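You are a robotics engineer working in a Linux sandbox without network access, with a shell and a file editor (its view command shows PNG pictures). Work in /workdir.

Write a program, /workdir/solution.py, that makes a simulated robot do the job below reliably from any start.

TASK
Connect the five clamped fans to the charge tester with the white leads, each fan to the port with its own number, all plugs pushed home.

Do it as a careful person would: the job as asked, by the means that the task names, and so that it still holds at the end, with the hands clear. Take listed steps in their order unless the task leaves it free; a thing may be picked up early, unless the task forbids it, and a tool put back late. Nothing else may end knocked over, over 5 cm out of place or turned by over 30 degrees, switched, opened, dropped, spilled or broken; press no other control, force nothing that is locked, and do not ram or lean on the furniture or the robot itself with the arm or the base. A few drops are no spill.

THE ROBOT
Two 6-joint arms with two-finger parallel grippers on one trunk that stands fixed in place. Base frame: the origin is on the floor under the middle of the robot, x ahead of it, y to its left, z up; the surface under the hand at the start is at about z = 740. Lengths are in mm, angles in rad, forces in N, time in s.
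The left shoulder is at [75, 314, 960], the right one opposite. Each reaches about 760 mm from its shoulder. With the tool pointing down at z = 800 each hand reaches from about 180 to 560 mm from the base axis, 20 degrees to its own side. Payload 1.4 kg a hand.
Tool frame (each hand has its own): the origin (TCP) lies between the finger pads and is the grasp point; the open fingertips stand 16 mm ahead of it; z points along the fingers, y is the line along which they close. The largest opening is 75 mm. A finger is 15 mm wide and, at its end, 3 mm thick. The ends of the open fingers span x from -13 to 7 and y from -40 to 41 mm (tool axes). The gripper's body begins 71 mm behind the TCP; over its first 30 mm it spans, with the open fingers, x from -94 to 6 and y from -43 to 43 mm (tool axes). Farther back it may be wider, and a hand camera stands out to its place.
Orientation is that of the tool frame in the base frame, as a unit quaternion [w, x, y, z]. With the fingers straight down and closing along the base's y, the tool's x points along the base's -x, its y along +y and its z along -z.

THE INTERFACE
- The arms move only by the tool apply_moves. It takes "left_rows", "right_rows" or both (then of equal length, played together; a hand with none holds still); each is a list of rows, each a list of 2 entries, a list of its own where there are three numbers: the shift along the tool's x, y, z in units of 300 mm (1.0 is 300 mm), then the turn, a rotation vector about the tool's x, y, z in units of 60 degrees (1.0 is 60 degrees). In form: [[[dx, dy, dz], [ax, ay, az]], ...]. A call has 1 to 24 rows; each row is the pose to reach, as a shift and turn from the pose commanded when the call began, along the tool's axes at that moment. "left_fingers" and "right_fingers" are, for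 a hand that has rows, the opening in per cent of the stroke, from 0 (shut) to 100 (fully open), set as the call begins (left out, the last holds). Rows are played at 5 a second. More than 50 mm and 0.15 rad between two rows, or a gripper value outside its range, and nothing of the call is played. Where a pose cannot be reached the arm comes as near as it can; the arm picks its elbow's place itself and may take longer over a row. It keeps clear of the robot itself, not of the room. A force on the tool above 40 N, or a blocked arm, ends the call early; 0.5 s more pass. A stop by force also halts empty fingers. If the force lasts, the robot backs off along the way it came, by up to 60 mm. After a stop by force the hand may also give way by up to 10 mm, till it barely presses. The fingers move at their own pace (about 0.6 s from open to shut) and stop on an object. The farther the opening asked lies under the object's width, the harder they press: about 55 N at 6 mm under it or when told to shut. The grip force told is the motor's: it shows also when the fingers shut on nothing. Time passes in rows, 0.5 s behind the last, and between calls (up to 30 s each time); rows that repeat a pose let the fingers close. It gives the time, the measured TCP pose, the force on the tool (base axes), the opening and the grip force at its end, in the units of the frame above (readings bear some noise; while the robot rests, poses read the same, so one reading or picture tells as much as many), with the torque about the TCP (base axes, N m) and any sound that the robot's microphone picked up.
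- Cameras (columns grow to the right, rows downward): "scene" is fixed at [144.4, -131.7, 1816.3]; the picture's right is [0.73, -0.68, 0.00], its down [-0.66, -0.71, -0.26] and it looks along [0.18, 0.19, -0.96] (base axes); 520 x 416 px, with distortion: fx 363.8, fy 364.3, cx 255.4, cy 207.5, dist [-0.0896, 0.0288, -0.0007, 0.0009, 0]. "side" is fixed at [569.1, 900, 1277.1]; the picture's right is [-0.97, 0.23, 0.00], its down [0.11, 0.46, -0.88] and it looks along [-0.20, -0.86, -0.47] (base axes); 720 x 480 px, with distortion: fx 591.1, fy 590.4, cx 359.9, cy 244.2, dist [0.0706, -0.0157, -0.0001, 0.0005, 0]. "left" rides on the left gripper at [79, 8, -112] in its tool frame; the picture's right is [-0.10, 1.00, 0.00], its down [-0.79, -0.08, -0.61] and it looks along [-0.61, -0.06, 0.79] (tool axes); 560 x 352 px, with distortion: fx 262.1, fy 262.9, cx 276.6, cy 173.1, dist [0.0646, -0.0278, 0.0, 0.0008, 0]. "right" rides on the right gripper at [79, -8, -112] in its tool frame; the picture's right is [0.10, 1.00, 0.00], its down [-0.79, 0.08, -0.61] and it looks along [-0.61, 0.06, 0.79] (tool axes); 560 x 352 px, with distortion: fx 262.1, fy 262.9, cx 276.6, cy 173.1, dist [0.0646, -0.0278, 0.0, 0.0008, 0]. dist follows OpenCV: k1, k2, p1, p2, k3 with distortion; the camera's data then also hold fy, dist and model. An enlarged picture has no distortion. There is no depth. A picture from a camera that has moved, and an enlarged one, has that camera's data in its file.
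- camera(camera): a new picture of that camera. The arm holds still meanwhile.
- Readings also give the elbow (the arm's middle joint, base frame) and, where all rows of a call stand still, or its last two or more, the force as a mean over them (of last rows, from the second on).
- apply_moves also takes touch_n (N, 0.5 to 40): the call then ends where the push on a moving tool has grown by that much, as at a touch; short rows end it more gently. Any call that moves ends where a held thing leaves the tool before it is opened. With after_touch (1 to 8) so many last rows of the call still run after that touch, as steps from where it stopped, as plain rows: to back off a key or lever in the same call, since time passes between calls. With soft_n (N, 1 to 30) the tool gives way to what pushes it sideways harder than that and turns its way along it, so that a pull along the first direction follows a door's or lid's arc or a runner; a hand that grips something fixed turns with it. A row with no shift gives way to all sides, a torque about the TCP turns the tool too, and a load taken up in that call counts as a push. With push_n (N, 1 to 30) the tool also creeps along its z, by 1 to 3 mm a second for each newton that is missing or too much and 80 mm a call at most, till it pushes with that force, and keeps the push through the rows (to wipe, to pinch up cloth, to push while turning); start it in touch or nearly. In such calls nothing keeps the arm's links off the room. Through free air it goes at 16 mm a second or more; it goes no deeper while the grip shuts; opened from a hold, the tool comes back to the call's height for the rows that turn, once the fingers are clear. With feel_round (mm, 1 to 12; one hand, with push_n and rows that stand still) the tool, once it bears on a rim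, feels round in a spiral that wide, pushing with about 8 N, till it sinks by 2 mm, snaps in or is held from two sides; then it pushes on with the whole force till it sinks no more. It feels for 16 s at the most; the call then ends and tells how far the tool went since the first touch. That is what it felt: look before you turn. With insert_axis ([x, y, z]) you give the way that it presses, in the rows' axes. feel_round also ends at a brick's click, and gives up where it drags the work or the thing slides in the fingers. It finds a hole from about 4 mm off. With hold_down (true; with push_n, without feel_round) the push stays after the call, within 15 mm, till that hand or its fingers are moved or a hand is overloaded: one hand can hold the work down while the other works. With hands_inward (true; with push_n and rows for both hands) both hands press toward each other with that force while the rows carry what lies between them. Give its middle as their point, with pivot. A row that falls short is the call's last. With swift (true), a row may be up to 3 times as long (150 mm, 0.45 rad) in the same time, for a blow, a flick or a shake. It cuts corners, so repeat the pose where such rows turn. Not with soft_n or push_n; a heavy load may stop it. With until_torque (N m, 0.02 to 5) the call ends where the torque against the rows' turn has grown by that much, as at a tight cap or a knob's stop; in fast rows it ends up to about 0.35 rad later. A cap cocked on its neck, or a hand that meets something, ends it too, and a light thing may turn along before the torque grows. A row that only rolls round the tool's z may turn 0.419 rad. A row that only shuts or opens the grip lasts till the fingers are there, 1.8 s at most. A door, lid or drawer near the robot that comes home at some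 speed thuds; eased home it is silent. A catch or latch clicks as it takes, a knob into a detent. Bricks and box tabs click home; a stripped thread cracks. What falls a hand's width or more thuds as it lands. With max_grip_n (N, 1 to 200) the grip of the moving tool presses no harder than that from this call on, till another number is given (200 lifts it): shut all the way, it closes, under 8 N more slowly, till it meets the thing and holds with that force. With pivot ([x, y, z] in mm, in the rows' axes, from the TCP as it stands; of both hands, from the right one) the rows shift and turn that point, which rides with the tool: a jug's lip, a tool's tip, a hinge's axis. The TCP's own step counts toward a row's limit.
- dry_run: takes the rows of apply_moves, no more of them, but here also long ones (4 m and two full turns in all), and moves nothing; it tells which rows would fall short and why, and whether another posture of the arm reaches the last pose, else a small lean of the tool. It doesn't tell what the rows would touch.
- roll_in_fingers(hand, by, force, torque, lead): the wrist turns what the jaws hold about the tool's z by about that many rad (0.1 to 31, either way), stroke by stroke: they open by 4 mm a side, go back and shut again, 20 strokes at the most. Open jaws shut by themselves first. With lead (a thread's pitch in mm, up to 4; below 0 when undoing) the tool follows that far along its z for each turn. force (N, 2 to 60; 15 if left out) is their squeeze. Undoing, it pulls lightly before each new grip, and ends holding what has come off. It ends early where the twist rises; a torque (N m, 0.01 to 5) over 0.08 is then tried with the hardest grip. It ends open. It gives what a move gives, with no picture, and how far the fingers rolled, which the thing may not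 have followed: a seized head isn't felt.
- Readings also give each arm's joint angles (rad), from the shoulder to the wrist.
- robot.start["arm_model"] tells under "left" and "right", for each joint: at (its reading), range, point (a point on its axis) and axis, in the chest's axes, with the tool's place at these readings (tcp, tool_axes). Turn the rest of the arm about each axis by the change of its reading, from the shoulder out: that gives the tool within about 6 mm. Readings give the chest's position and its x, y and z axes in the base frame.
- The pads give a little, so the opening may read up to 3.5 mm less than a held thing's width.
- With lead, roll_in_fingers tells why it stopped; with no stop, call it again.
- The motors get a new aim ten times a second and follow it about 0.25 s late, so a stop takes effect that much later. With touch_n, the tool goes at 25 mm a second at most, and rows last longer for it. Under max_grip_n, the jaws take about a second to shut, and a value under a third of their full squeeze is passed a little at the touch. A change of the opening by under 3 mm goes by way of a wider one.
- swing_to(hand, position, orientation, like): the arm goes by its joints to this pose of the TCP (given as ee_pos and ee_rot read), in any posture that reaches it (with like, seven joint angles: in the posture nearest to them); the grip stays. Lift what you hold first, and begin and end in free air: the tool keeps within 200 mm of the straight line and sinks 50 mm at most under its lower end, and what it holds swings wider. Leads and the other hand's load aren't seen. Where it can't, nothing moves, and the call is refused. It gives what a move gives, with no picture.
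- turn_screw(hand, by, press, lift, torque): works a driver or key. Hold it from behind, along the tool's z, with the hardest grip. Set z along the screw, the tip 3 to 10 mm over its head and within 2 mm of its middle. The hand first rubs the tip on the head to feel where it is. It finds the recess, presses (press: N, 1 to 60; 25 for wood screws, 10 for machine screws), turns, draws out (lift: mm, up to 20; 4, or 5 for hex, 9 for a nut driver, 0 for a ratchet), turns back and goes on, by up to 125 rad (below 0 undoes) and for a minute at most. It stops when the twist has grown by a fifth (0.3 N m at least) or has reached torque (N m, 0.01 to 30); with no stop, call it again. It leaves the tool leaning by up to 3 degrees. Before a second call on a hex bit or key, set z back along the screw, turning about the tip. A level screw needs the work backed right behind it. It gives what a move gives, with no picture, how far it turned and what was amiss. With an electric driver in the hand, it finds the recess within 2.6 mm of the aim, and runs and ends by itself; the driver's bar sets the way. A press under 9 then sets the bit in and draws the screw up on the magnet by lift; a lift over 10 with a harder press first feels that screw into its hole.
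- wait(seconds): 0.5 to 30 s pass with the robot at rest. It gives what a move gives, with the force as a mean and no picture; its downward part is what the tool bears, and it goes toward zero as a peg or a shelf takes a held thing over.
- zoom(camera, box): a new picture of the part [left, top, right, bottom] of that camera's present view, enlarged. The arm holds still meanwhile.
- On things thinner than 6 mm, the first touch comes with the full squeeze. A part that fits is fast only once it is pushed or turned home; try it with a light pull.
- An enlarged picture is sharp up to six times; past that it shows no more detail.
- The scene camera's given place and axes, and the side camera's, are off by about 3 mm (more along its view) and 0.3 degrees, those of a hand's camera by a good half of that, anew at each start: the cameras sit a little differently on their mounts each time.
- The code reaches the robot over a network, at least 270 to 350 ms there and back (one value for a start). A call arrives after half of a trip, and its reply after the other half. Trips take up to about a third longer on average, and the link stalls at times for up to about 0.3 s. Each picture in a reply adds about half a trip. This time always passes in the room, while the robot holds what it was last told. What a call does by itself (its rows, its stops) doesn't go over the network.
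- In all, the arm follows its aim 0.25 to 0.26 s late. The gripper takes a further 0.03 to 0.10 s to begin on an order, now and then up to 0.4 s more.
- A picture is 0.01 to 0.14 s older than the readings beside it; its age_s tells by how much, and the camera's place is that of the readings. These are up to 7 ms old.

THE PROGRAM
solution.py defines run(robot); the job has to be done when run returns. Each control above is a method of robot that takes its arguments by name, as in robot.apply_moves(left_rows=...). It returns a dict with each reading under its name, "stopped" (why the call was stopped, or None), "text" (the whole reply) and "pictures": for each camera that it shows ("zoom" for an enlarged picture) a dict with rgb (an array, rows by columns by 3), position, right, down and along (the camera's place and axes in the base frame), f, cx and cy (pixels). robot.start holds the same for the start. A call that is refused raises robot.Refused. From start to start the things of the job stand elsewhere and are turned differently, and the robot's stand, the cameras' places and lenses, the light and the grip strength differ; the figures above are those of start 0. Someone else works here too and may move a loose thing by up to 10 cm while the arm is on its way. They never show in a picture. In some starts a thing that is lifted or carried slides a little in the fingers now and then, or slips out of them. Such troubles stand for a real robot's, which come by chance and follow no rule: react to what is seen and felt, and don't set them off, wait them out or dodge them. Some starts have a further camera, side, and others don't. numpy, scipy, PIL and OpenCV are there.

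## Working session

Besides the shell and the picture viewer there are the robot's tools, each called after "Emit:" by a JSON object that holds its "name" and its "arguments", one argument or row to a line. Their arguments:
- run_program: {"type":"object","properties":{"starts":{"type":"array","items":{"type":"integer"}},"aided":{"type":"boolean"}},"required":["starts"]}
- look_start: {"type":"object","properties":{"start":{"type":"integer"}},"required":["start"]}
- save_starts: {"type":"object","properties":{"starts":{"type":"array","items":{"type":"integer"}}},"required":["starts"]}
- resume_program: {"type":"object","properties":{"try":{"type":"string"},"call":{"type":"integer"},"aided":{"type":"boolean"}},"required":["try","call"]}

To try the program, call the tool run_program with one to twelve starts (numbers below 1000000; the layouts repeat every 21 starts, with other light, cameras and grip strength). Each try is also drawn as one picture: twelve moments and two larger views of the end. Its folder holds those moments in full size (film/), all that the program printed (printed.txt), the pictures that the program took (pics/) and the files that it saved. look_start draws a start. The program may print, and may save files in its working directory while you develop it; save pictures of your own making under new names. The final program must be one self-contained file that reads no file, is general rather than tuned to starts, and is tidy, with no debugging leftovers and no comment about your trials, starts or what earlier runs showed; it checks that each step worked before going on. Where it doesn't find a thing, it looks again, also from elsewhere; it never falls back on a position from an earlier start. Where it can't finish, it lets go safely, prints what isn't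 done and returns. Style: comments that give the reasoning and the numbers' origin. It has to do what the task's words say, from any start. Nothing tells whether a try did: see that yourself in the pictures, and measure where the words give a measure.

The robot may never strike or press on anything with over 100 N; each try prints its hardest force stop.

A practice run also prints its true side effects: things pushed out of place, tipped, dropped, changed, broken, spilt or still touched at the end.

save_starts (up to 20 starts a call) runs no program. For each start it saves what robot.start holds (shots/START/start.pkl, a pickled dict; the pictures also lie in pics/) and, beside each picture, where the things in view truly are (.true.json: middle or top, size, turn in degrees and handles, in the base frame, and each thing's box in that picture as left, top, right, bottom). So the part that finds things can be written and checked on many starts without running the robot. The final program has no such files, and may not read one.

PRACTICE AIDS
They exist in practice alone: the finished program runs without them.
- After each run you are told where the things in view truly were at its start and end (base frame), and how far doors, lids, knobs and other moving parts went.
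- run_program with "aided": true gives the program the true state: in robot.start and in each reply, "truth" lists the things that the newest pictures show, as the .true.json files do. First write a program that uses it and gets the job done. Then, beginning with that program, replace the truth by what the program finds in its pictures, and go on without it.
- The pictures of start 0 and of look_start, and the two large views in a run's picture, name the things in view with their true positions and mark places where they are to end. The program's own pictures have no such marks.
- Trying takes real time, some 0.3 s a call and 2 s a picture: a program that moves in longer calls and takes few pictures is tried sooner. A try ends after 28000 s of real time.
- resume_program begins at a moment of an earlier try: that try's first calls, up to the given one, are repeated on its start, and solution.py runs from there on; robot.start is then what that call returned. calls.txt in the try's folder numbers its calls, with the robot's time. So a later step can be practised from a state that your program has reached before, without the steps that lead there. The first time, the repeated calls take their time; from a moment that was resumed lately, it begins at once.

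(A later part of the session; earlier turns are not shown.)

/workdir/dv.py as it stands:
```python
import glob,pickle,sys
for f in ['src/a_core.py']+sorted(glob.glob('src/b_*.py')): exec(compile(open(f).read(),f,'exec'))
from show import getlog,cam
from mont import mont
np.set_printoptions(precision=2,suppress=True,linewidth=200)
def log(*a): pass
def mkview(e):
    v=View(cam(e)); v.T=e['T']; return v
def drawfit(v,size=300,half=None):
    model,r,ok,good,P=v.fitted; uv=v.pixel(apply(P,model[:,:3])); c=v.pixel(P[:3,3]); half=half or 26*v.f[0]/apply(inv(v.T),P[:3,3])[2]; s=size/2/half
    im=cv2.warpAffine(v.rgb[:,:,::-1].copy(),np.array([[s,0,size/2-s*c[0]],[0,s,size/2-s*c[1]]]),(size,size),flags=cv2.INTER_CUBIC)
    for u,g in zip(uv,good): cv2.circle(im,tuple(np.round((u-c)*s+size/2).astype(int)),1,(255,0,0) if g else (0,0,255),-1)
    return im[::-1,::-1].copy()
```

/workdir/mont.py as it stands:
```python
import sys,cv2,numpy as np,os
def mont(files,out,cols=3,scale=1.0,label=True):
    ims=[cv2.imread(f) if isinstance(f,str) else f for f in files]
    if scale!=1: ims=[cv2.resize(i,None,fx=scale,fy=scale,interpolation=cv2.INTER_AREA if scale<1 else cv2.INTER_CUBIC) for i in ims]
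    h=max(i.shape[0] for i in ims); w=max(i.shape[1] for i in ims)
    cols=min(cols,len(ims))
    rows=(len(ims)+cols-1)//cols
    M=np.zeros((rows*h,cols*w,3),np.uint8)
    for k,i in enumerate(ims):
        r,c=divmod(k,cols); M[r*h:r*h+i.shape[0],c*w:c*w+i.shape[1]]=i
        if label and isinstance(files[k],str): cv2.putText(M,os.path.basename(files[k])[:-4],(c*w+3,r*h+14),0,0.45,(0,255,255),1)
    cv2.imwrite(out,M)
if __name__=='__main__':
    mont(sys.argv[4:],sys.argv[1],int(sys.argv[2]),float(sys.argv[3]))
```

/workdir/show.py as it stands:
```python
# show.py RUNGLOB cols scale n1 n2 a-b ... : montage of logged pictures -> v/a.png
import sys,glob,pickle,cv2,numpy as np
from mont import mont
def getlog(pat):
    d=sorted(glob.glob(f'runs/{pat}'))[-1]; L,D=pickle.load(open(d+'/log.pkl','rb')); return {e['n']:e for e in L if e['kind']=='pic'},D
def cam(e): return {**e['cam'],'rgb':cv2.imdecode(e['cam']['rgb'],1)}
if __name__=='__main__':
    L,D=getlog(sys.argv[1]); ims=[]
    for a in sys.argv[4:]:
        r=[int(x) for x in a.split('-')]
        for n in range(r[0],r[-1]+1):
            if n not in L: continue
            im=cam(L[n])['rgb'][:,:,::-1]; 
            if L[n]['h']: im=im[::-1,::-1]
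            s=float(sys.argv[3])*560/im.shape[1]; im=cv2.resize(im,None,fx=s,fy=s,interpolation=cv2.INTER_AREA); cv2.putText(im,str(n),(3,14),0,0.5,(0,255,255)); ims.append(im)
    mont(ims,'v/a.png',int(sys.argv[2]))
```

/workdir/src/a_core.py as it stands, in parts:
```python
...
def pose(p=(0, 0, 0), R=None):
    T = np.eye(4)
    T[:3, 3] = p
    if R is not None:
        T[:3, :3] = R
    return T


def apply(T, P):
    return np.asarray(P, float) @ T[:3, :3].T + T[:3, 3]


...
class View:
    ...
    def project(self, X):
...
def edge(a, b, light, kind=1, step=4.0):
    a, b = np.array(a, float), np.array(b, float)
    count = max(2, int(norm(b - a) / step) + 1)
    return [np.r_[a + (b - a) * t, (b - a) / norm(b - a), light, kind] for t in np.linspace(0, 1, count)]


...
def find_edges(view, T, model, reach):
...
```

Emit:
{"name": "run_program", "arguments": {
  "starts": [2,5,8,11,14,18],
  "aided": true
}}

```text
start 2: the program ran to its end; ended at 54 s after 35 calls; force stops 0; side effects: none; picture: runs/011_start2/film.png
truly, at the start (base frame, mm): charging lead middle [379.0, 366.0, 742.0]; wide plug middle [470.0, 385.0, 744.0], turned -91.0 degrees; small plug middle [469.0, 343.0, 744.0], turned -91.0 degrees; charging lead middle [310.0, 306.0, 742.0]; wide plug middle [398.0, 274.0, 744.0], turned -123.0 degrees; small plug middle [375.0, 239.0, 744.0], turned -123.0 degrees; charging lead middle [449.0, 134.0, 742.0]; wide plug middle [530.0, 169.0, 744.0], turned -70.0 degrees; small plug middle [544.0, 129.0, 744.0], turned -70.0 degrees; charging lead middle [422.0, -211.0, 791.0]; wide plug middle [491.0, -208.0, 744.0], turned -120.0 degrees; small plug middle [470.0, -245.0, 744.0], turned -120.0 degrees; charging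 lead middle [469.0, -375.0, 742.0]; wide plug middle [561.0, -379.0, 744.0], turned -106.0 degrees; small plug middle [550.0, -420.0, 744.0], turned -106.0 degrees
truly, at the end (base frame, mm): charging lead middle [379.0, 366.0, 742.0]; wide plug middle [470.0, 385.0, 744.0], turned -91.0 degrees; small plug middle [469.0, 343.0, 744.0], turned -91.0 degrees; charging lead middle [310.0, 306.0, 742.0]; wide plug middle [398.0, 274.0, 744.0], turned -123.0 degrees; small plug middle [375.0, 239.0, 744.0], turned -123.0 degrees; charging lead middle [449.0, 134.0, 742.0]; wide plug middle [530.0, 169.0, 744.0], turned -70.0 degrees; small plug middle [544.0, 129.0, 744.0], turned -70.0 degrees; charging lead middle [422.0, -192.0, 787.0]; wide plug middle [491.0, -211.0, 744.0], turned -136.0 degrees; small plug middle [468.0, -240.0, 744.0], turned -138.0 degrees; charging lead middle [469.0, -375.0, 742.0]; wide plug middle [561.0, -379.0, 744.0], turned -106.0 degrees

start 5: the program ran to its end; ended at 56 s after 35 calls; force stops 0; side effects: none; picture: runs/011_start5/film.png
truly, at the start (base frame, mm): charging lead middle [402.0, 376.0, 742.0]; wide plug middle [488.0, 412.0, 744.0], turned -81.0 degrees; small plug middle [494.0, 370.0, 744.0], turned -81.0 degrees; charging lead middle [504.0, 287.0, 742.0]; wide plug middle [594.0, 262.0, 744.0], turned -119.0 degrees; small plug middle [573.0, 225.0, 744.0], turned -119.0 degrees; charging lead middle [419.0, 120.0, 742.0]; wide plug middle [484.0, 105.0, 744.0], turned -81.0 degrees; small plug middle [490.0, 63.0, 744.0], turned -81.0 degrees; charging lead middle [384.0, -244.0, 742.0]; wide plug middle [454.0, -183.0, 744.0], turned -61.0 degrees; small plug middle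 [474.0, -220.0, 744.0], turned -61.0 degrees; charging lead middle [362.0, -343.0, 742.0]; wide plug middle [453.0, -364.0, 744.0], turned -116.0 degrees; small plug middle [434.0, -401.0, 744.0], turned -116.0 degrees
truly, at the end (base frame, mm): charging lead middle [402.0, 376.0, 742.0]; wide plug middle [488.0, 412.0, 744.0], turned -81.0 degrees; small plug middle [494.0, 370.0, 744.0], turned -81.0 degrees; charging lead middle [504.0, 287.0, 742.0]; wide plug middle [594.0, 262.0, 744.0], turned -119.0 degrees; small plug middle [573.0, 225.0, 744.0], turned -119.0 degrees; charging lead middle [419.0, 120.0, 742.0]; wide plug middle [484.0, 105.0, 744.0], turned -81.0 degrees; small plug middle [490.0, 63.0, 744.0], turned -81.0 degrees; charging lead middle [384.0, -244.0, 742.0]; wide plug middle [454.0, -183.0, 744.0], turned -61.0 degrees; small plug middle [474.0, -220.0, 744.0], turned -61.0 degrees; charging lead middle [362.0, -343.0, 742.0]; wide plug middle [453.0, -364.0, 744.0], turned -116.0 degrees; small plug middle [434.0, -401.0, 744.0], turned -116.0 degrees

start 8: the program ran to its end; ended at 56 s after 35 calls; force stops 0; side effects: none; picture: runs/011_start8/film.png
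truly, at the start (base frame, mm): charging lead middle [479.0, 475.0, 742.0]; wide plug middle [572.0, 485.0, 744.0], turned -97.0 degrees; small plug middle [566.0, 443.0, 744.0], turned -97.0 degrees; charging lead middle [464.0, 414.0, 742.0]; wide plug middle [552.0, 386.0, 744.0], turned -121.0 degrees; small plug middle [530.0, 350.0, 744.0], turned -121.0 degrees; charging lead middle [431.0, 216.0, 742.0]; wide plug middle [503.0, 177.0, 744.0], turned -112.0 degrees; small plug middle [487.0, 138.0, 744.0], turned -112.0 degrees; charging lead middle [289.0, -289.0, 742.0]; wide plug middle [360.0, -228.0, 744.0], turned -62.0 degrees; small plug middle [379.0, -265.0, 744.0], turned -62.0 degrees; charging lead middle [556.0, -339.0, 742.0]; wide plug middle [619.0, -271.0, 744.0], turned -55.0 degrees; small plug middle [642.0, -305.0, 744.0], turned -55.0 degrees
truly, at the end (base frame, mm): charging lead middle [479.0, 475.0, 742.0]; wide plug middle [572.0, 485.0, 744.0], turned -97.0 degrees; small plug middle [566.0, 443.0, 744.0], turned -97.0 degrees; charging lead middle [464.0, 414.0, 742.0]; wide plug middle [552.0, 386.0, 744.0], turned -121.0 degrees; small plug middle [530.0, 350.0, 744.0], turned -121.0 degrees; charging lead middle [431.0, 216.0, 742.0]; wide plug middle [503.0, 177.0, 744.0], turned -112.0 degrees; small plug middle [487.0, 138.0, 744.0], turned -112.0 degrees; charging lead middle [289.0, -289.0, 742.0]; wide plug middle [360.0, -228.0, 744.0], turned -62.0 degrees; small plug middle [379.0, -265.0, 744.0], turned -62.0 degrees; charging lead middle [556.0, -339.0, 742.0]; wide plug middle [619.0, -271.0, 744.0], turned -55.0 degrees; small plug middle [642.0, -305.0, 744.0], turned -55.0 degrees

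start 11: the program ran to its end; ended at 3 s after 4 calls; force stops 0; side effects: none; picture: runs/011_start11/film.png
truly, at the start (base frame, mm): charging lead middle [382.0, 440.0, 742.0]; wide plug middle [474.0, 445.0, 744.0], turned -100.0 degrees; small plug middle [467.0, 404.0, 744.0], turned -100.0 degrees; charging lead middle [540.0, 365.0, 742.0]; wide plug middle [619.0, 414.0, 744.0], turned -72.0 degrees; small plug middle [632.0, 374.0, 744.0], turned -72.0 degrees; charging lead middle [471.0, 265.0, 760.0]; wide plug middle [543.0, 317.0, 744.0], turned -73.0 degrees; small plug middle [556.0, 276.0, 744.0], turned -73.0 degrees; charging lead middle [505.0, -178.0, 742.0]; wide plug middle [569.0, -111.0, 744.0], turned -57.0 degrees; small plug middle [592.0, -146.0, 744.0], turned -57.0 degrees; charging lead middle [421.0, -248.0, 742.0]; wide plug middle [510.0, -277.0, 744.0], turned -121.0 degrees; small plug middle [488.0, -313.0, 744.0], turned -121.0 degrees
truly, at the end (base frame, mm): charging lead middle [382.0, 440.0, 742.0]; wide plug middle [474.0, 445.0, 744.0], turned -100.0 degrees; small plug middle [467.0, 404.0, 744.0], turned -100.0 degrees; charging lead middle [540.0, 365.0, 742.0]; wide plug middle [619.0, 414.0, 744.0], turned -72.0 degrees; small plug middle [632.0, 374.0, 744.0], turned -72.0 degrees; charging lead middle [471.0, 265.0, 760.0]; wide plug middle [543.0, 317.0, 744.0], turned -73.0 degrees; small plug middle [556.0, 276.0, 744.0], turned -73.0 degrees; charging lead middle [505.0, -178.0, 742.0]; wide plug middle [569.0, -111.0, 744.0], turned -57.0 degrees; small plug middle [592.0, -146.0, 744.0], turned -57.0 degrees; charging lead middle [421.0, -248.0, 742.0]; wide plug middle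 [510.0, -277.0, 744.0], turned -121.0 degrees; small plug middle [488.0, -313.0, 744.0], turned -121.0 degrees
('right','left'))
            ~~~~~^^^^^^^^^^^^^^^^^^^^^^^^
  File "solution.py", line 439, in setup
    H.swing(inv(B)@pose([-10,s*90,150],attitude(0,0)))
    ~~~~~~~^^^^^^^^^^^^^^^^^^^^^^^^^^^^^^^^^^^^^^^^^^^
  File "solution.py", line 328, in swing
    self.read(self.robot.swing_to(hand=self.name, position=T[:3, 3].tolist(), orientation=[w, x, y, z]))
              ~~~~~~~~~~~~~~~~~~~^^^^^^^^^^^^^^^^^^^^^^^^^^^^^^^^^^^^^^^^^^^^^^^^^^^^^^^^^^^^^^^^^^^^^^
    return self._answer()
           ~~~~~~~~~~~~^^
Refused: it found no way there; nothing moved

start 14: the program ran to its end; ended at 54 s after 35 calls; force stops 0; side effects: none; picture: runs/011_start14/film.png
truly, at the start (base frame, mm): charging lead middle [461.0, 259.0, 742.0]; wide plug middle [552.0, 241.0, 744.0], turned -114.0 degrees; small plug middle [535.0, 203.0, 744.0], turned -114.0 degrees; charging lead middle [370.0, 285.0, 743.0]; wide plug middle [461.0, 267.0, 745.0], turned -113.0 degrees; small plug middle [443.0, 229.0, 744.0], turned -115.0 degrees; charging lead middle [324.0, 132.0, 743.0]; wide plug middle [409.0, 169.0, 744.0], turned -79.0 degrees; small plug middle [417.0, 128.0, 744.0], turned -79.0 degrees; charging lead middle [388.0, -334.0, 742.0]; wide plug middle [469.0, -287.0, 744.0], turned -73.0 degrees; small plug middle [481.0, -328.0, 744.0], turned -73.0 degrees; charging lead middle [433.0, -503.0, 742.0]; wide plug middle [496.0, -434.0, 744.0], turned -55.0 degrees; small plug middle [519.0, -469.0, 744.0], turned -55.0 degrees; label feeder middle [521.0, 760.0, 777.0], turned -90.0 degrees
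truly, at the end (base frame, mm): charging lead middle [461.0, 259.0, 742.0]; wide plug middle [552.0, 241.0, 744.0], turned -114.0 degrees; small plug middle [535.0, 203.0, 744.0], turned -114.0 degrees; charging lead middle [370.0, 285.0, 743.0]; wide plug middle [461.0, 267.0, 745.0], turned -113.0 degrees; small plug middle [443.0, 229.0, 744.0], turned -115.0 degrees; charging lead middle [324.0, 132.0, 743.0]; wide plug middle [409.0, 169.0, 744.0], turned -79.0 degrees; small plug middle [417.0, 128.0, 744.0], turned -79.0 degrees; charging lead middle [388.0, -334.0, 742.0]; wide plug middle [469.0, -287.0, 744.0], turned -73.0 degrees; small plug middle [481.0, -328.0, 744.0], turned -73.0 degrees; charging lead middle [433.0, -503.0, 742.0]; wide plug middle [496.0, -434.0, 744.0], turned -55.0 degrees; small plug middle [519.0, -469.0, 744.0], turned -55.0 degrees

start 18: the program ran to its end; ended at 56 s after 35 calls; force stops 0; side effects: none; picture: runs/011_start18/film.png
truly, at the start (base frame, mm): charging lead middle [478.0, 309.0, 746.0]; wide plug middle [553.0, 362.0, 744.0], turned -70.0 degrees; small plug middle [567.0, 323.0, 744.0], turned -70.0 degrees; charging lead middle [352.0, 301.0, 742.0]; wide plug middle [439.0, 332.0, 744.0], turned -84.0 degrees; small plug middle [444.0, 290.0, 744.0], turned -84.0 degrees; charging lead middle [503.0, 233.0, 742.0]; wide plug middle [589.0, 200.0, 744.0], turned -124.0 degrees; small plug middle [566.0, 165.0, 744.0], turned -124.0 degrees; charging lead middle [452.0, -278.0, 742.0]; wide plug middle [546.0, -259.0, 744.0], turned -106.0 degrees; small plug middle [534.0, -299.0, 744.0], turned -106.0 degrees; charging lead middle [295.0, -469.0, 742.0]; wide plug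 middle [383.0, -438.0, 744.0], turned -84.0 degrees; small plug middle [387.0, -480.0, 744.0], turned -84.0 degrees
truly, at the end (base frame, mm): charging lead middle [478.0, 309.0, 746.0]; wide plug middle [553.0, 362.0, 744.0], turned -70.0 degrees; small plug middle [567.0, 323.0, 744.0], turned -70.0 degrees; charging lead middle [352.0, 301.0, 742.0]; wide plug middle [439.0, 332.0, 744.0], turned -84.0 degrees; small plug middle [444.0, 290.0, 744.0], turned -84.0 degrees; charging lead middle [503.0, 233.0, 742.0]; wide plug middle [589.0, 200.0, 744.0], turned -124.0 degrees; small plug middle [566.0, 165.0, 744.0], turned -124.0 degrees; charging lead middle [452.0, -278.0, 742.0]; wide plug middle [546.0, -259.0, 744.0], turned -106.0 degrees; small plug middle [534.0, -299.0, 744.0], turned -106.0 degrees; charging lead middle [295.0, -469.0, 742.0]; wide plug middle [383.0, -438.0, 744.0], turned -84.0 degrees; small plug middle [387.0, -480.0, 744.0], turned -84.0 degrees
```

```bash
cd /workdir && for s in 2 5 8 11 14 18; do echo == $s; grep -E 'learn' runs/011_start$s/log.txt | awk '{printf "%s/%s ", $4, $NF}'; echo; grep -E 'TEXT|^ *[0-9.]+ \[' runs/011_start$s/log.txt | cut -c1-170; done; python3 show.py '011_start8' 3 1 5 6 11-16
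```

```text
== 2
305/2.38 403/7.78 261/2.93 427/1.24 327/0.75 278/1.28 268/2.25 268/1.86 409/5.55 303/1.25 348/1.59 352/5.75 
  22.5 [-4.2 -6.  17.8 36.7 15.3 -5.5] [ 7.3 16.9  0.2 -0.   1.1  0.1 -0.4 -0.  -0.  -0.   1.3  0.2 -0.   0.4  1.3  0.7]
  44.5 [-3.4  4.   2.4  5.1 25.8 -5.4] [-3.6  9.7  0.7  0.  -2.6 -0.   0.4 -0.  -0.  -0.   1.4  0.4  0.2  0.4  1.1  0.8]
== 5
305/0.86 398/2.11 296/1.54 416/1.54 308/1.18 312/5.74 394/1.98 245/1.66 413/2.47 291/0.89 320/0.55 354/3.12 
  23.1 [  2.4  -3.2   8.6  13.2  20.9 -16.5] [ 3.8  3.3  0.3  0.  -0.5  0.   0.  -0.   0.   0.   1.3  0.1  0.3  0.6  1.2  0.7]
  45.5 [  5.9   1.4  -2.   -7.8  26.1 -93.5] [-2.8 -2.6  1.7 -0.  -1.6  0.3 -0.2 -0.   0.   0.   1.3  0.   0.3  0.4  1.   0.8]
== 8
316/6.47 402/3.43 192/5.12 427/2.18 312/1.36 192/11.99 365/24.49 167/4.92 397/28.12 303/6.55 311/3.99 358/6.49 
  23.3 [ -3.    7.5   4.8 -62.4 -14.9 -27.7] [-22.1  18.8   2.9  -0.    0.4   0.9  -0.1   0.    0.   -0.    1.2  -0.1   0.    0.4   1.3   0.9]
  45.5 [ -8.7  -8.3  15.3 -49.4 -41.7  15.4] [-20.6  26.    1.9   0.   -0.5  -0.2  -1.5  -0.    0.    0.    1.5  -0.2  -0.2   0.    1.2   0.8]
== 11

== 14
295/0.95 389/2.11 300/7.05 417/2.33 315/1.75 322/5.89 196/14.51 248/17.12 411/9.99 329/1.25 358/4.24 356/3.86 
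  22.1 [ 3.3 -4.4 10.5 14.8 14.6 24.6] [ 8.   4.2 -0.9  0.  -1.9 -0.2  0.1 -0.   0.   0.   1.3  0.   0.3  0.7  0.9  0.9]
  44.1 [ 15.1 -12.7  30.2 -89.    9.6 -38.5] [-10.9   6.3   9.2  -0.    0.6  -2.   -0.3  -0.   -0.    0.    0.5  -0.3   0.3   0.8   1.1   0.9]
== 18
313/0.30 264/4.33 323/5.72 423/1.44 332/1.51 312/6.74 31/0.99 36/0.83 411/4.14 304/1.36 364/1.54 362/8.18 
  23.0 [-3.5 -0.6  0.4 27.1 -5.1 -3.9] [-2.  -2.4 -1.3 -0.  -0.   0.9  0.5 -0.  -0.  -0.   1.1  0.2  0.1  0.4  0.8  0.6]
  45.4 [   1.8   -1.4   16.9   36.5   -3.6 -105.4] [ 7.4 -2.8  0.9 -0.  -0.9 -0.3  0.1 -0.  -0.   0.   1.2 -0.1  0.3  0.4  1.2  0.8]
```

View /workdir/v/a.png

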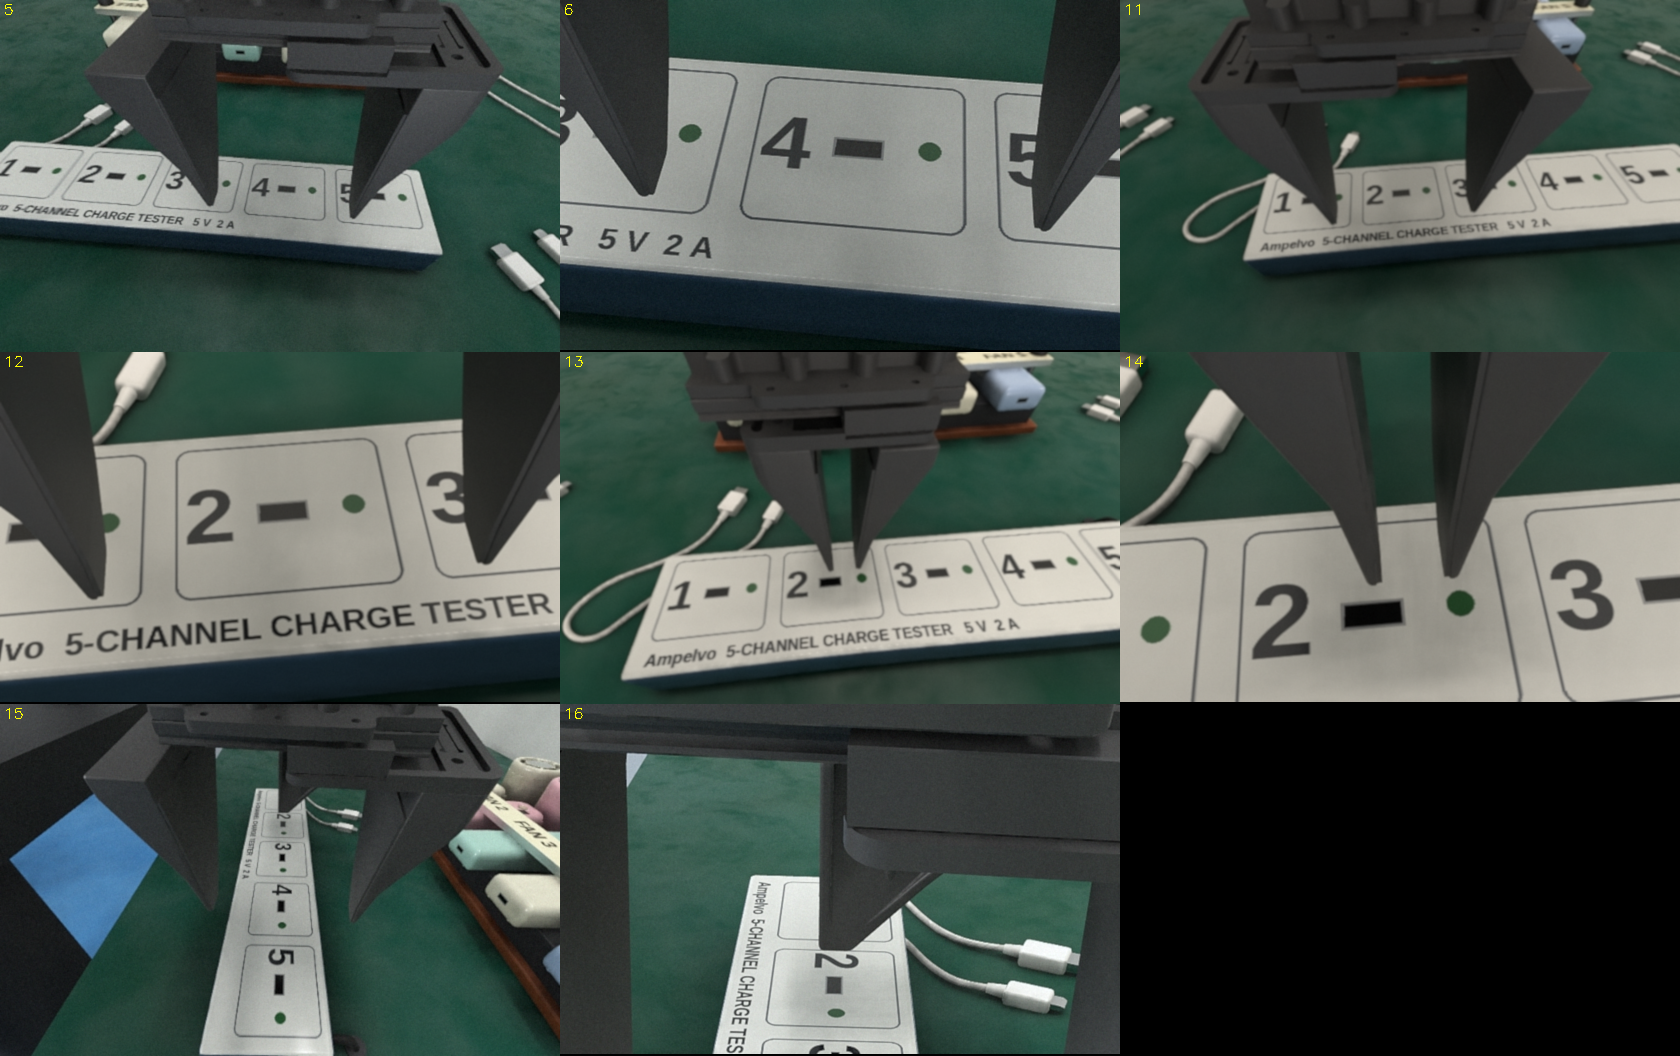

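```bash
cd /workdir
cat > an8.py <<'E'
from dv import *
from scipy.optimize import least_squares
data=[]
for s in (2,5,8,14,18):
    L,D=getlog('011_start%d'%s)
    for e in L.values():
        if e['tag']=='tips' or (e['tag']=='shut' and 'dist' not in e['cam']):
            v=mkview(e); data.append([v,D[e['h']][0],e['w'],(s,e['h']),D[e['h']][1][10:13]])
def model(p,w):
    xa,xb,ang,t0,k=p; M=[]
    for s in (-1,1):
        y=s*w/2
        if w>40:
            M+=edge([xa-2,y,16],[xb+2,y,16],[0,-s,0],1,100)+edge([xa-3,y,16],[xb+3,y,16],[0,-s,0],1,100)+edge([xa-4,y,16],[xb+4,y,16],[0,-s,0],1,100)
            d=np.array([-np.sin(ang),0,-np.cos(ang)]); M+=edge([xb,y,16]+2*d,[xb,y,16]+16.5*d,[0,-s,0],1,1)
        for t in np.arange(4,26,1.): 
            d=np.array([0,s*k,-1]); M.append(np.r_[[xa,y+s*t0,16]+t*d,d/norm(d),[0,s,0],1])
    return np.array(M)
keys=sorted({d[3] for d in data}); x=np.r_[5,-6,.85,2.5,.2,np.zeros(3*len(keys))]
def cam_(d,x): return pose(x[5+3*keys.index(d[3]):][:3])@d[1]
for reach in (25,18,12,8,5,3,3):
    obs=[find_edges(d[0],inv(cam_(d,x)),model(x[:5],d[2]),reach) for d in data]
    def res(x):
        out=[x[5:]/1.7]
        for d,(seen,n,ok) in zip(data,obs):
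            out.append(((seen-d[0].project(apply(inv(cam_(d,x)),model(x[:5],d[2])[:,:3])))*n).sum(1)*ok)
        return np.concatenate(out)
    r=least_squares(res,x,loss='cauchy',f_scale=reach*.25); x=r.x; print(reach,x[:5],np.median(abs(r.fun)),np.mean(abs(r.fun)<1))
print(x[5:].reshape(-1,3).mean(0))
ims=[]
for d in data:
    if d[2]>40: print(d[3],x[5+3*keys.index(d[3]):][:3],d[4])
    im=d[0].rgb[:,:,::-1].copy()
    for u in d[0].project(apply(inv(cam_(d,x)),model(x[:5],d[2])[:,:3])): cv2.circle(im,tuple(u.round().astype(int)),1,(0,0,255),-1)
    ims.append(im[::-1,::-1].copy())
mont(ims[:6],'v/a.png',3)
E
python3 an8.py
```

```text
25 [ 6.32 -5.56  0.69  2.59  0.19] 0.38813035738509694 0.8432432432432433
18 [ 6.22 -5.05  0.71  2.72  0.19] 0.22636751031601782 0.9009009009009009
12 [ 6.17 -4.91  0.72  2.79  0.18] 0.17431089228664887 0.927027027027027
8 [ 6.11 -4.8   0.73  2.82  0.18] 0.14805072021627125 0.9468468468468468
5 [ 6.05 -4.84  0.73  2.83  0.18] 0.13417472861474727 0.9558558558558559
3 [ 5.99 -4.88  0.73  2.84  0.18] 0.1262706939932653 0.9684684684684685
3 [ 5.99 -4.88  0.73  2.84  0.18] 0.12733387755197545 0.9675675675675676
[-0.2  -0.29  1.46]
(2, 'right') [ 2.64 -0.53  2.38] [ 1.07  0.13 -0.36]
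(2, 'left') [-3.17 -0.45  2.23] [-2.57 -0.03  0.44]
(5, 'right') [ 0.44 -0.72  1.94] [-0.52  0.04  0.02]
(5, 'left') [-2.85  0.85  0.84] [-1.6   0.26 -0.23]
(8, 'right') [-0.74 -0.79  3.92] [ 0.44  0.88 -0.15]
(8, 'left') [ 0.08 -0.5  -1.03] [-0.48 -0.18 -1.46]
(14, 'right') [-1.2  -0.16  3.6 ] [-1.88 -0.22  0.1 ]
(14, 'left') [ 1.89 -1.63 -2.85] [ 0.57 -2.   -0.35]
(18, 'right') [1.03 0.62 2.21] [-0.01  0.92  0.54]
(18, 'left') [-0.08  0.45  1.36] [-0.94 -0.33  0.09]
```

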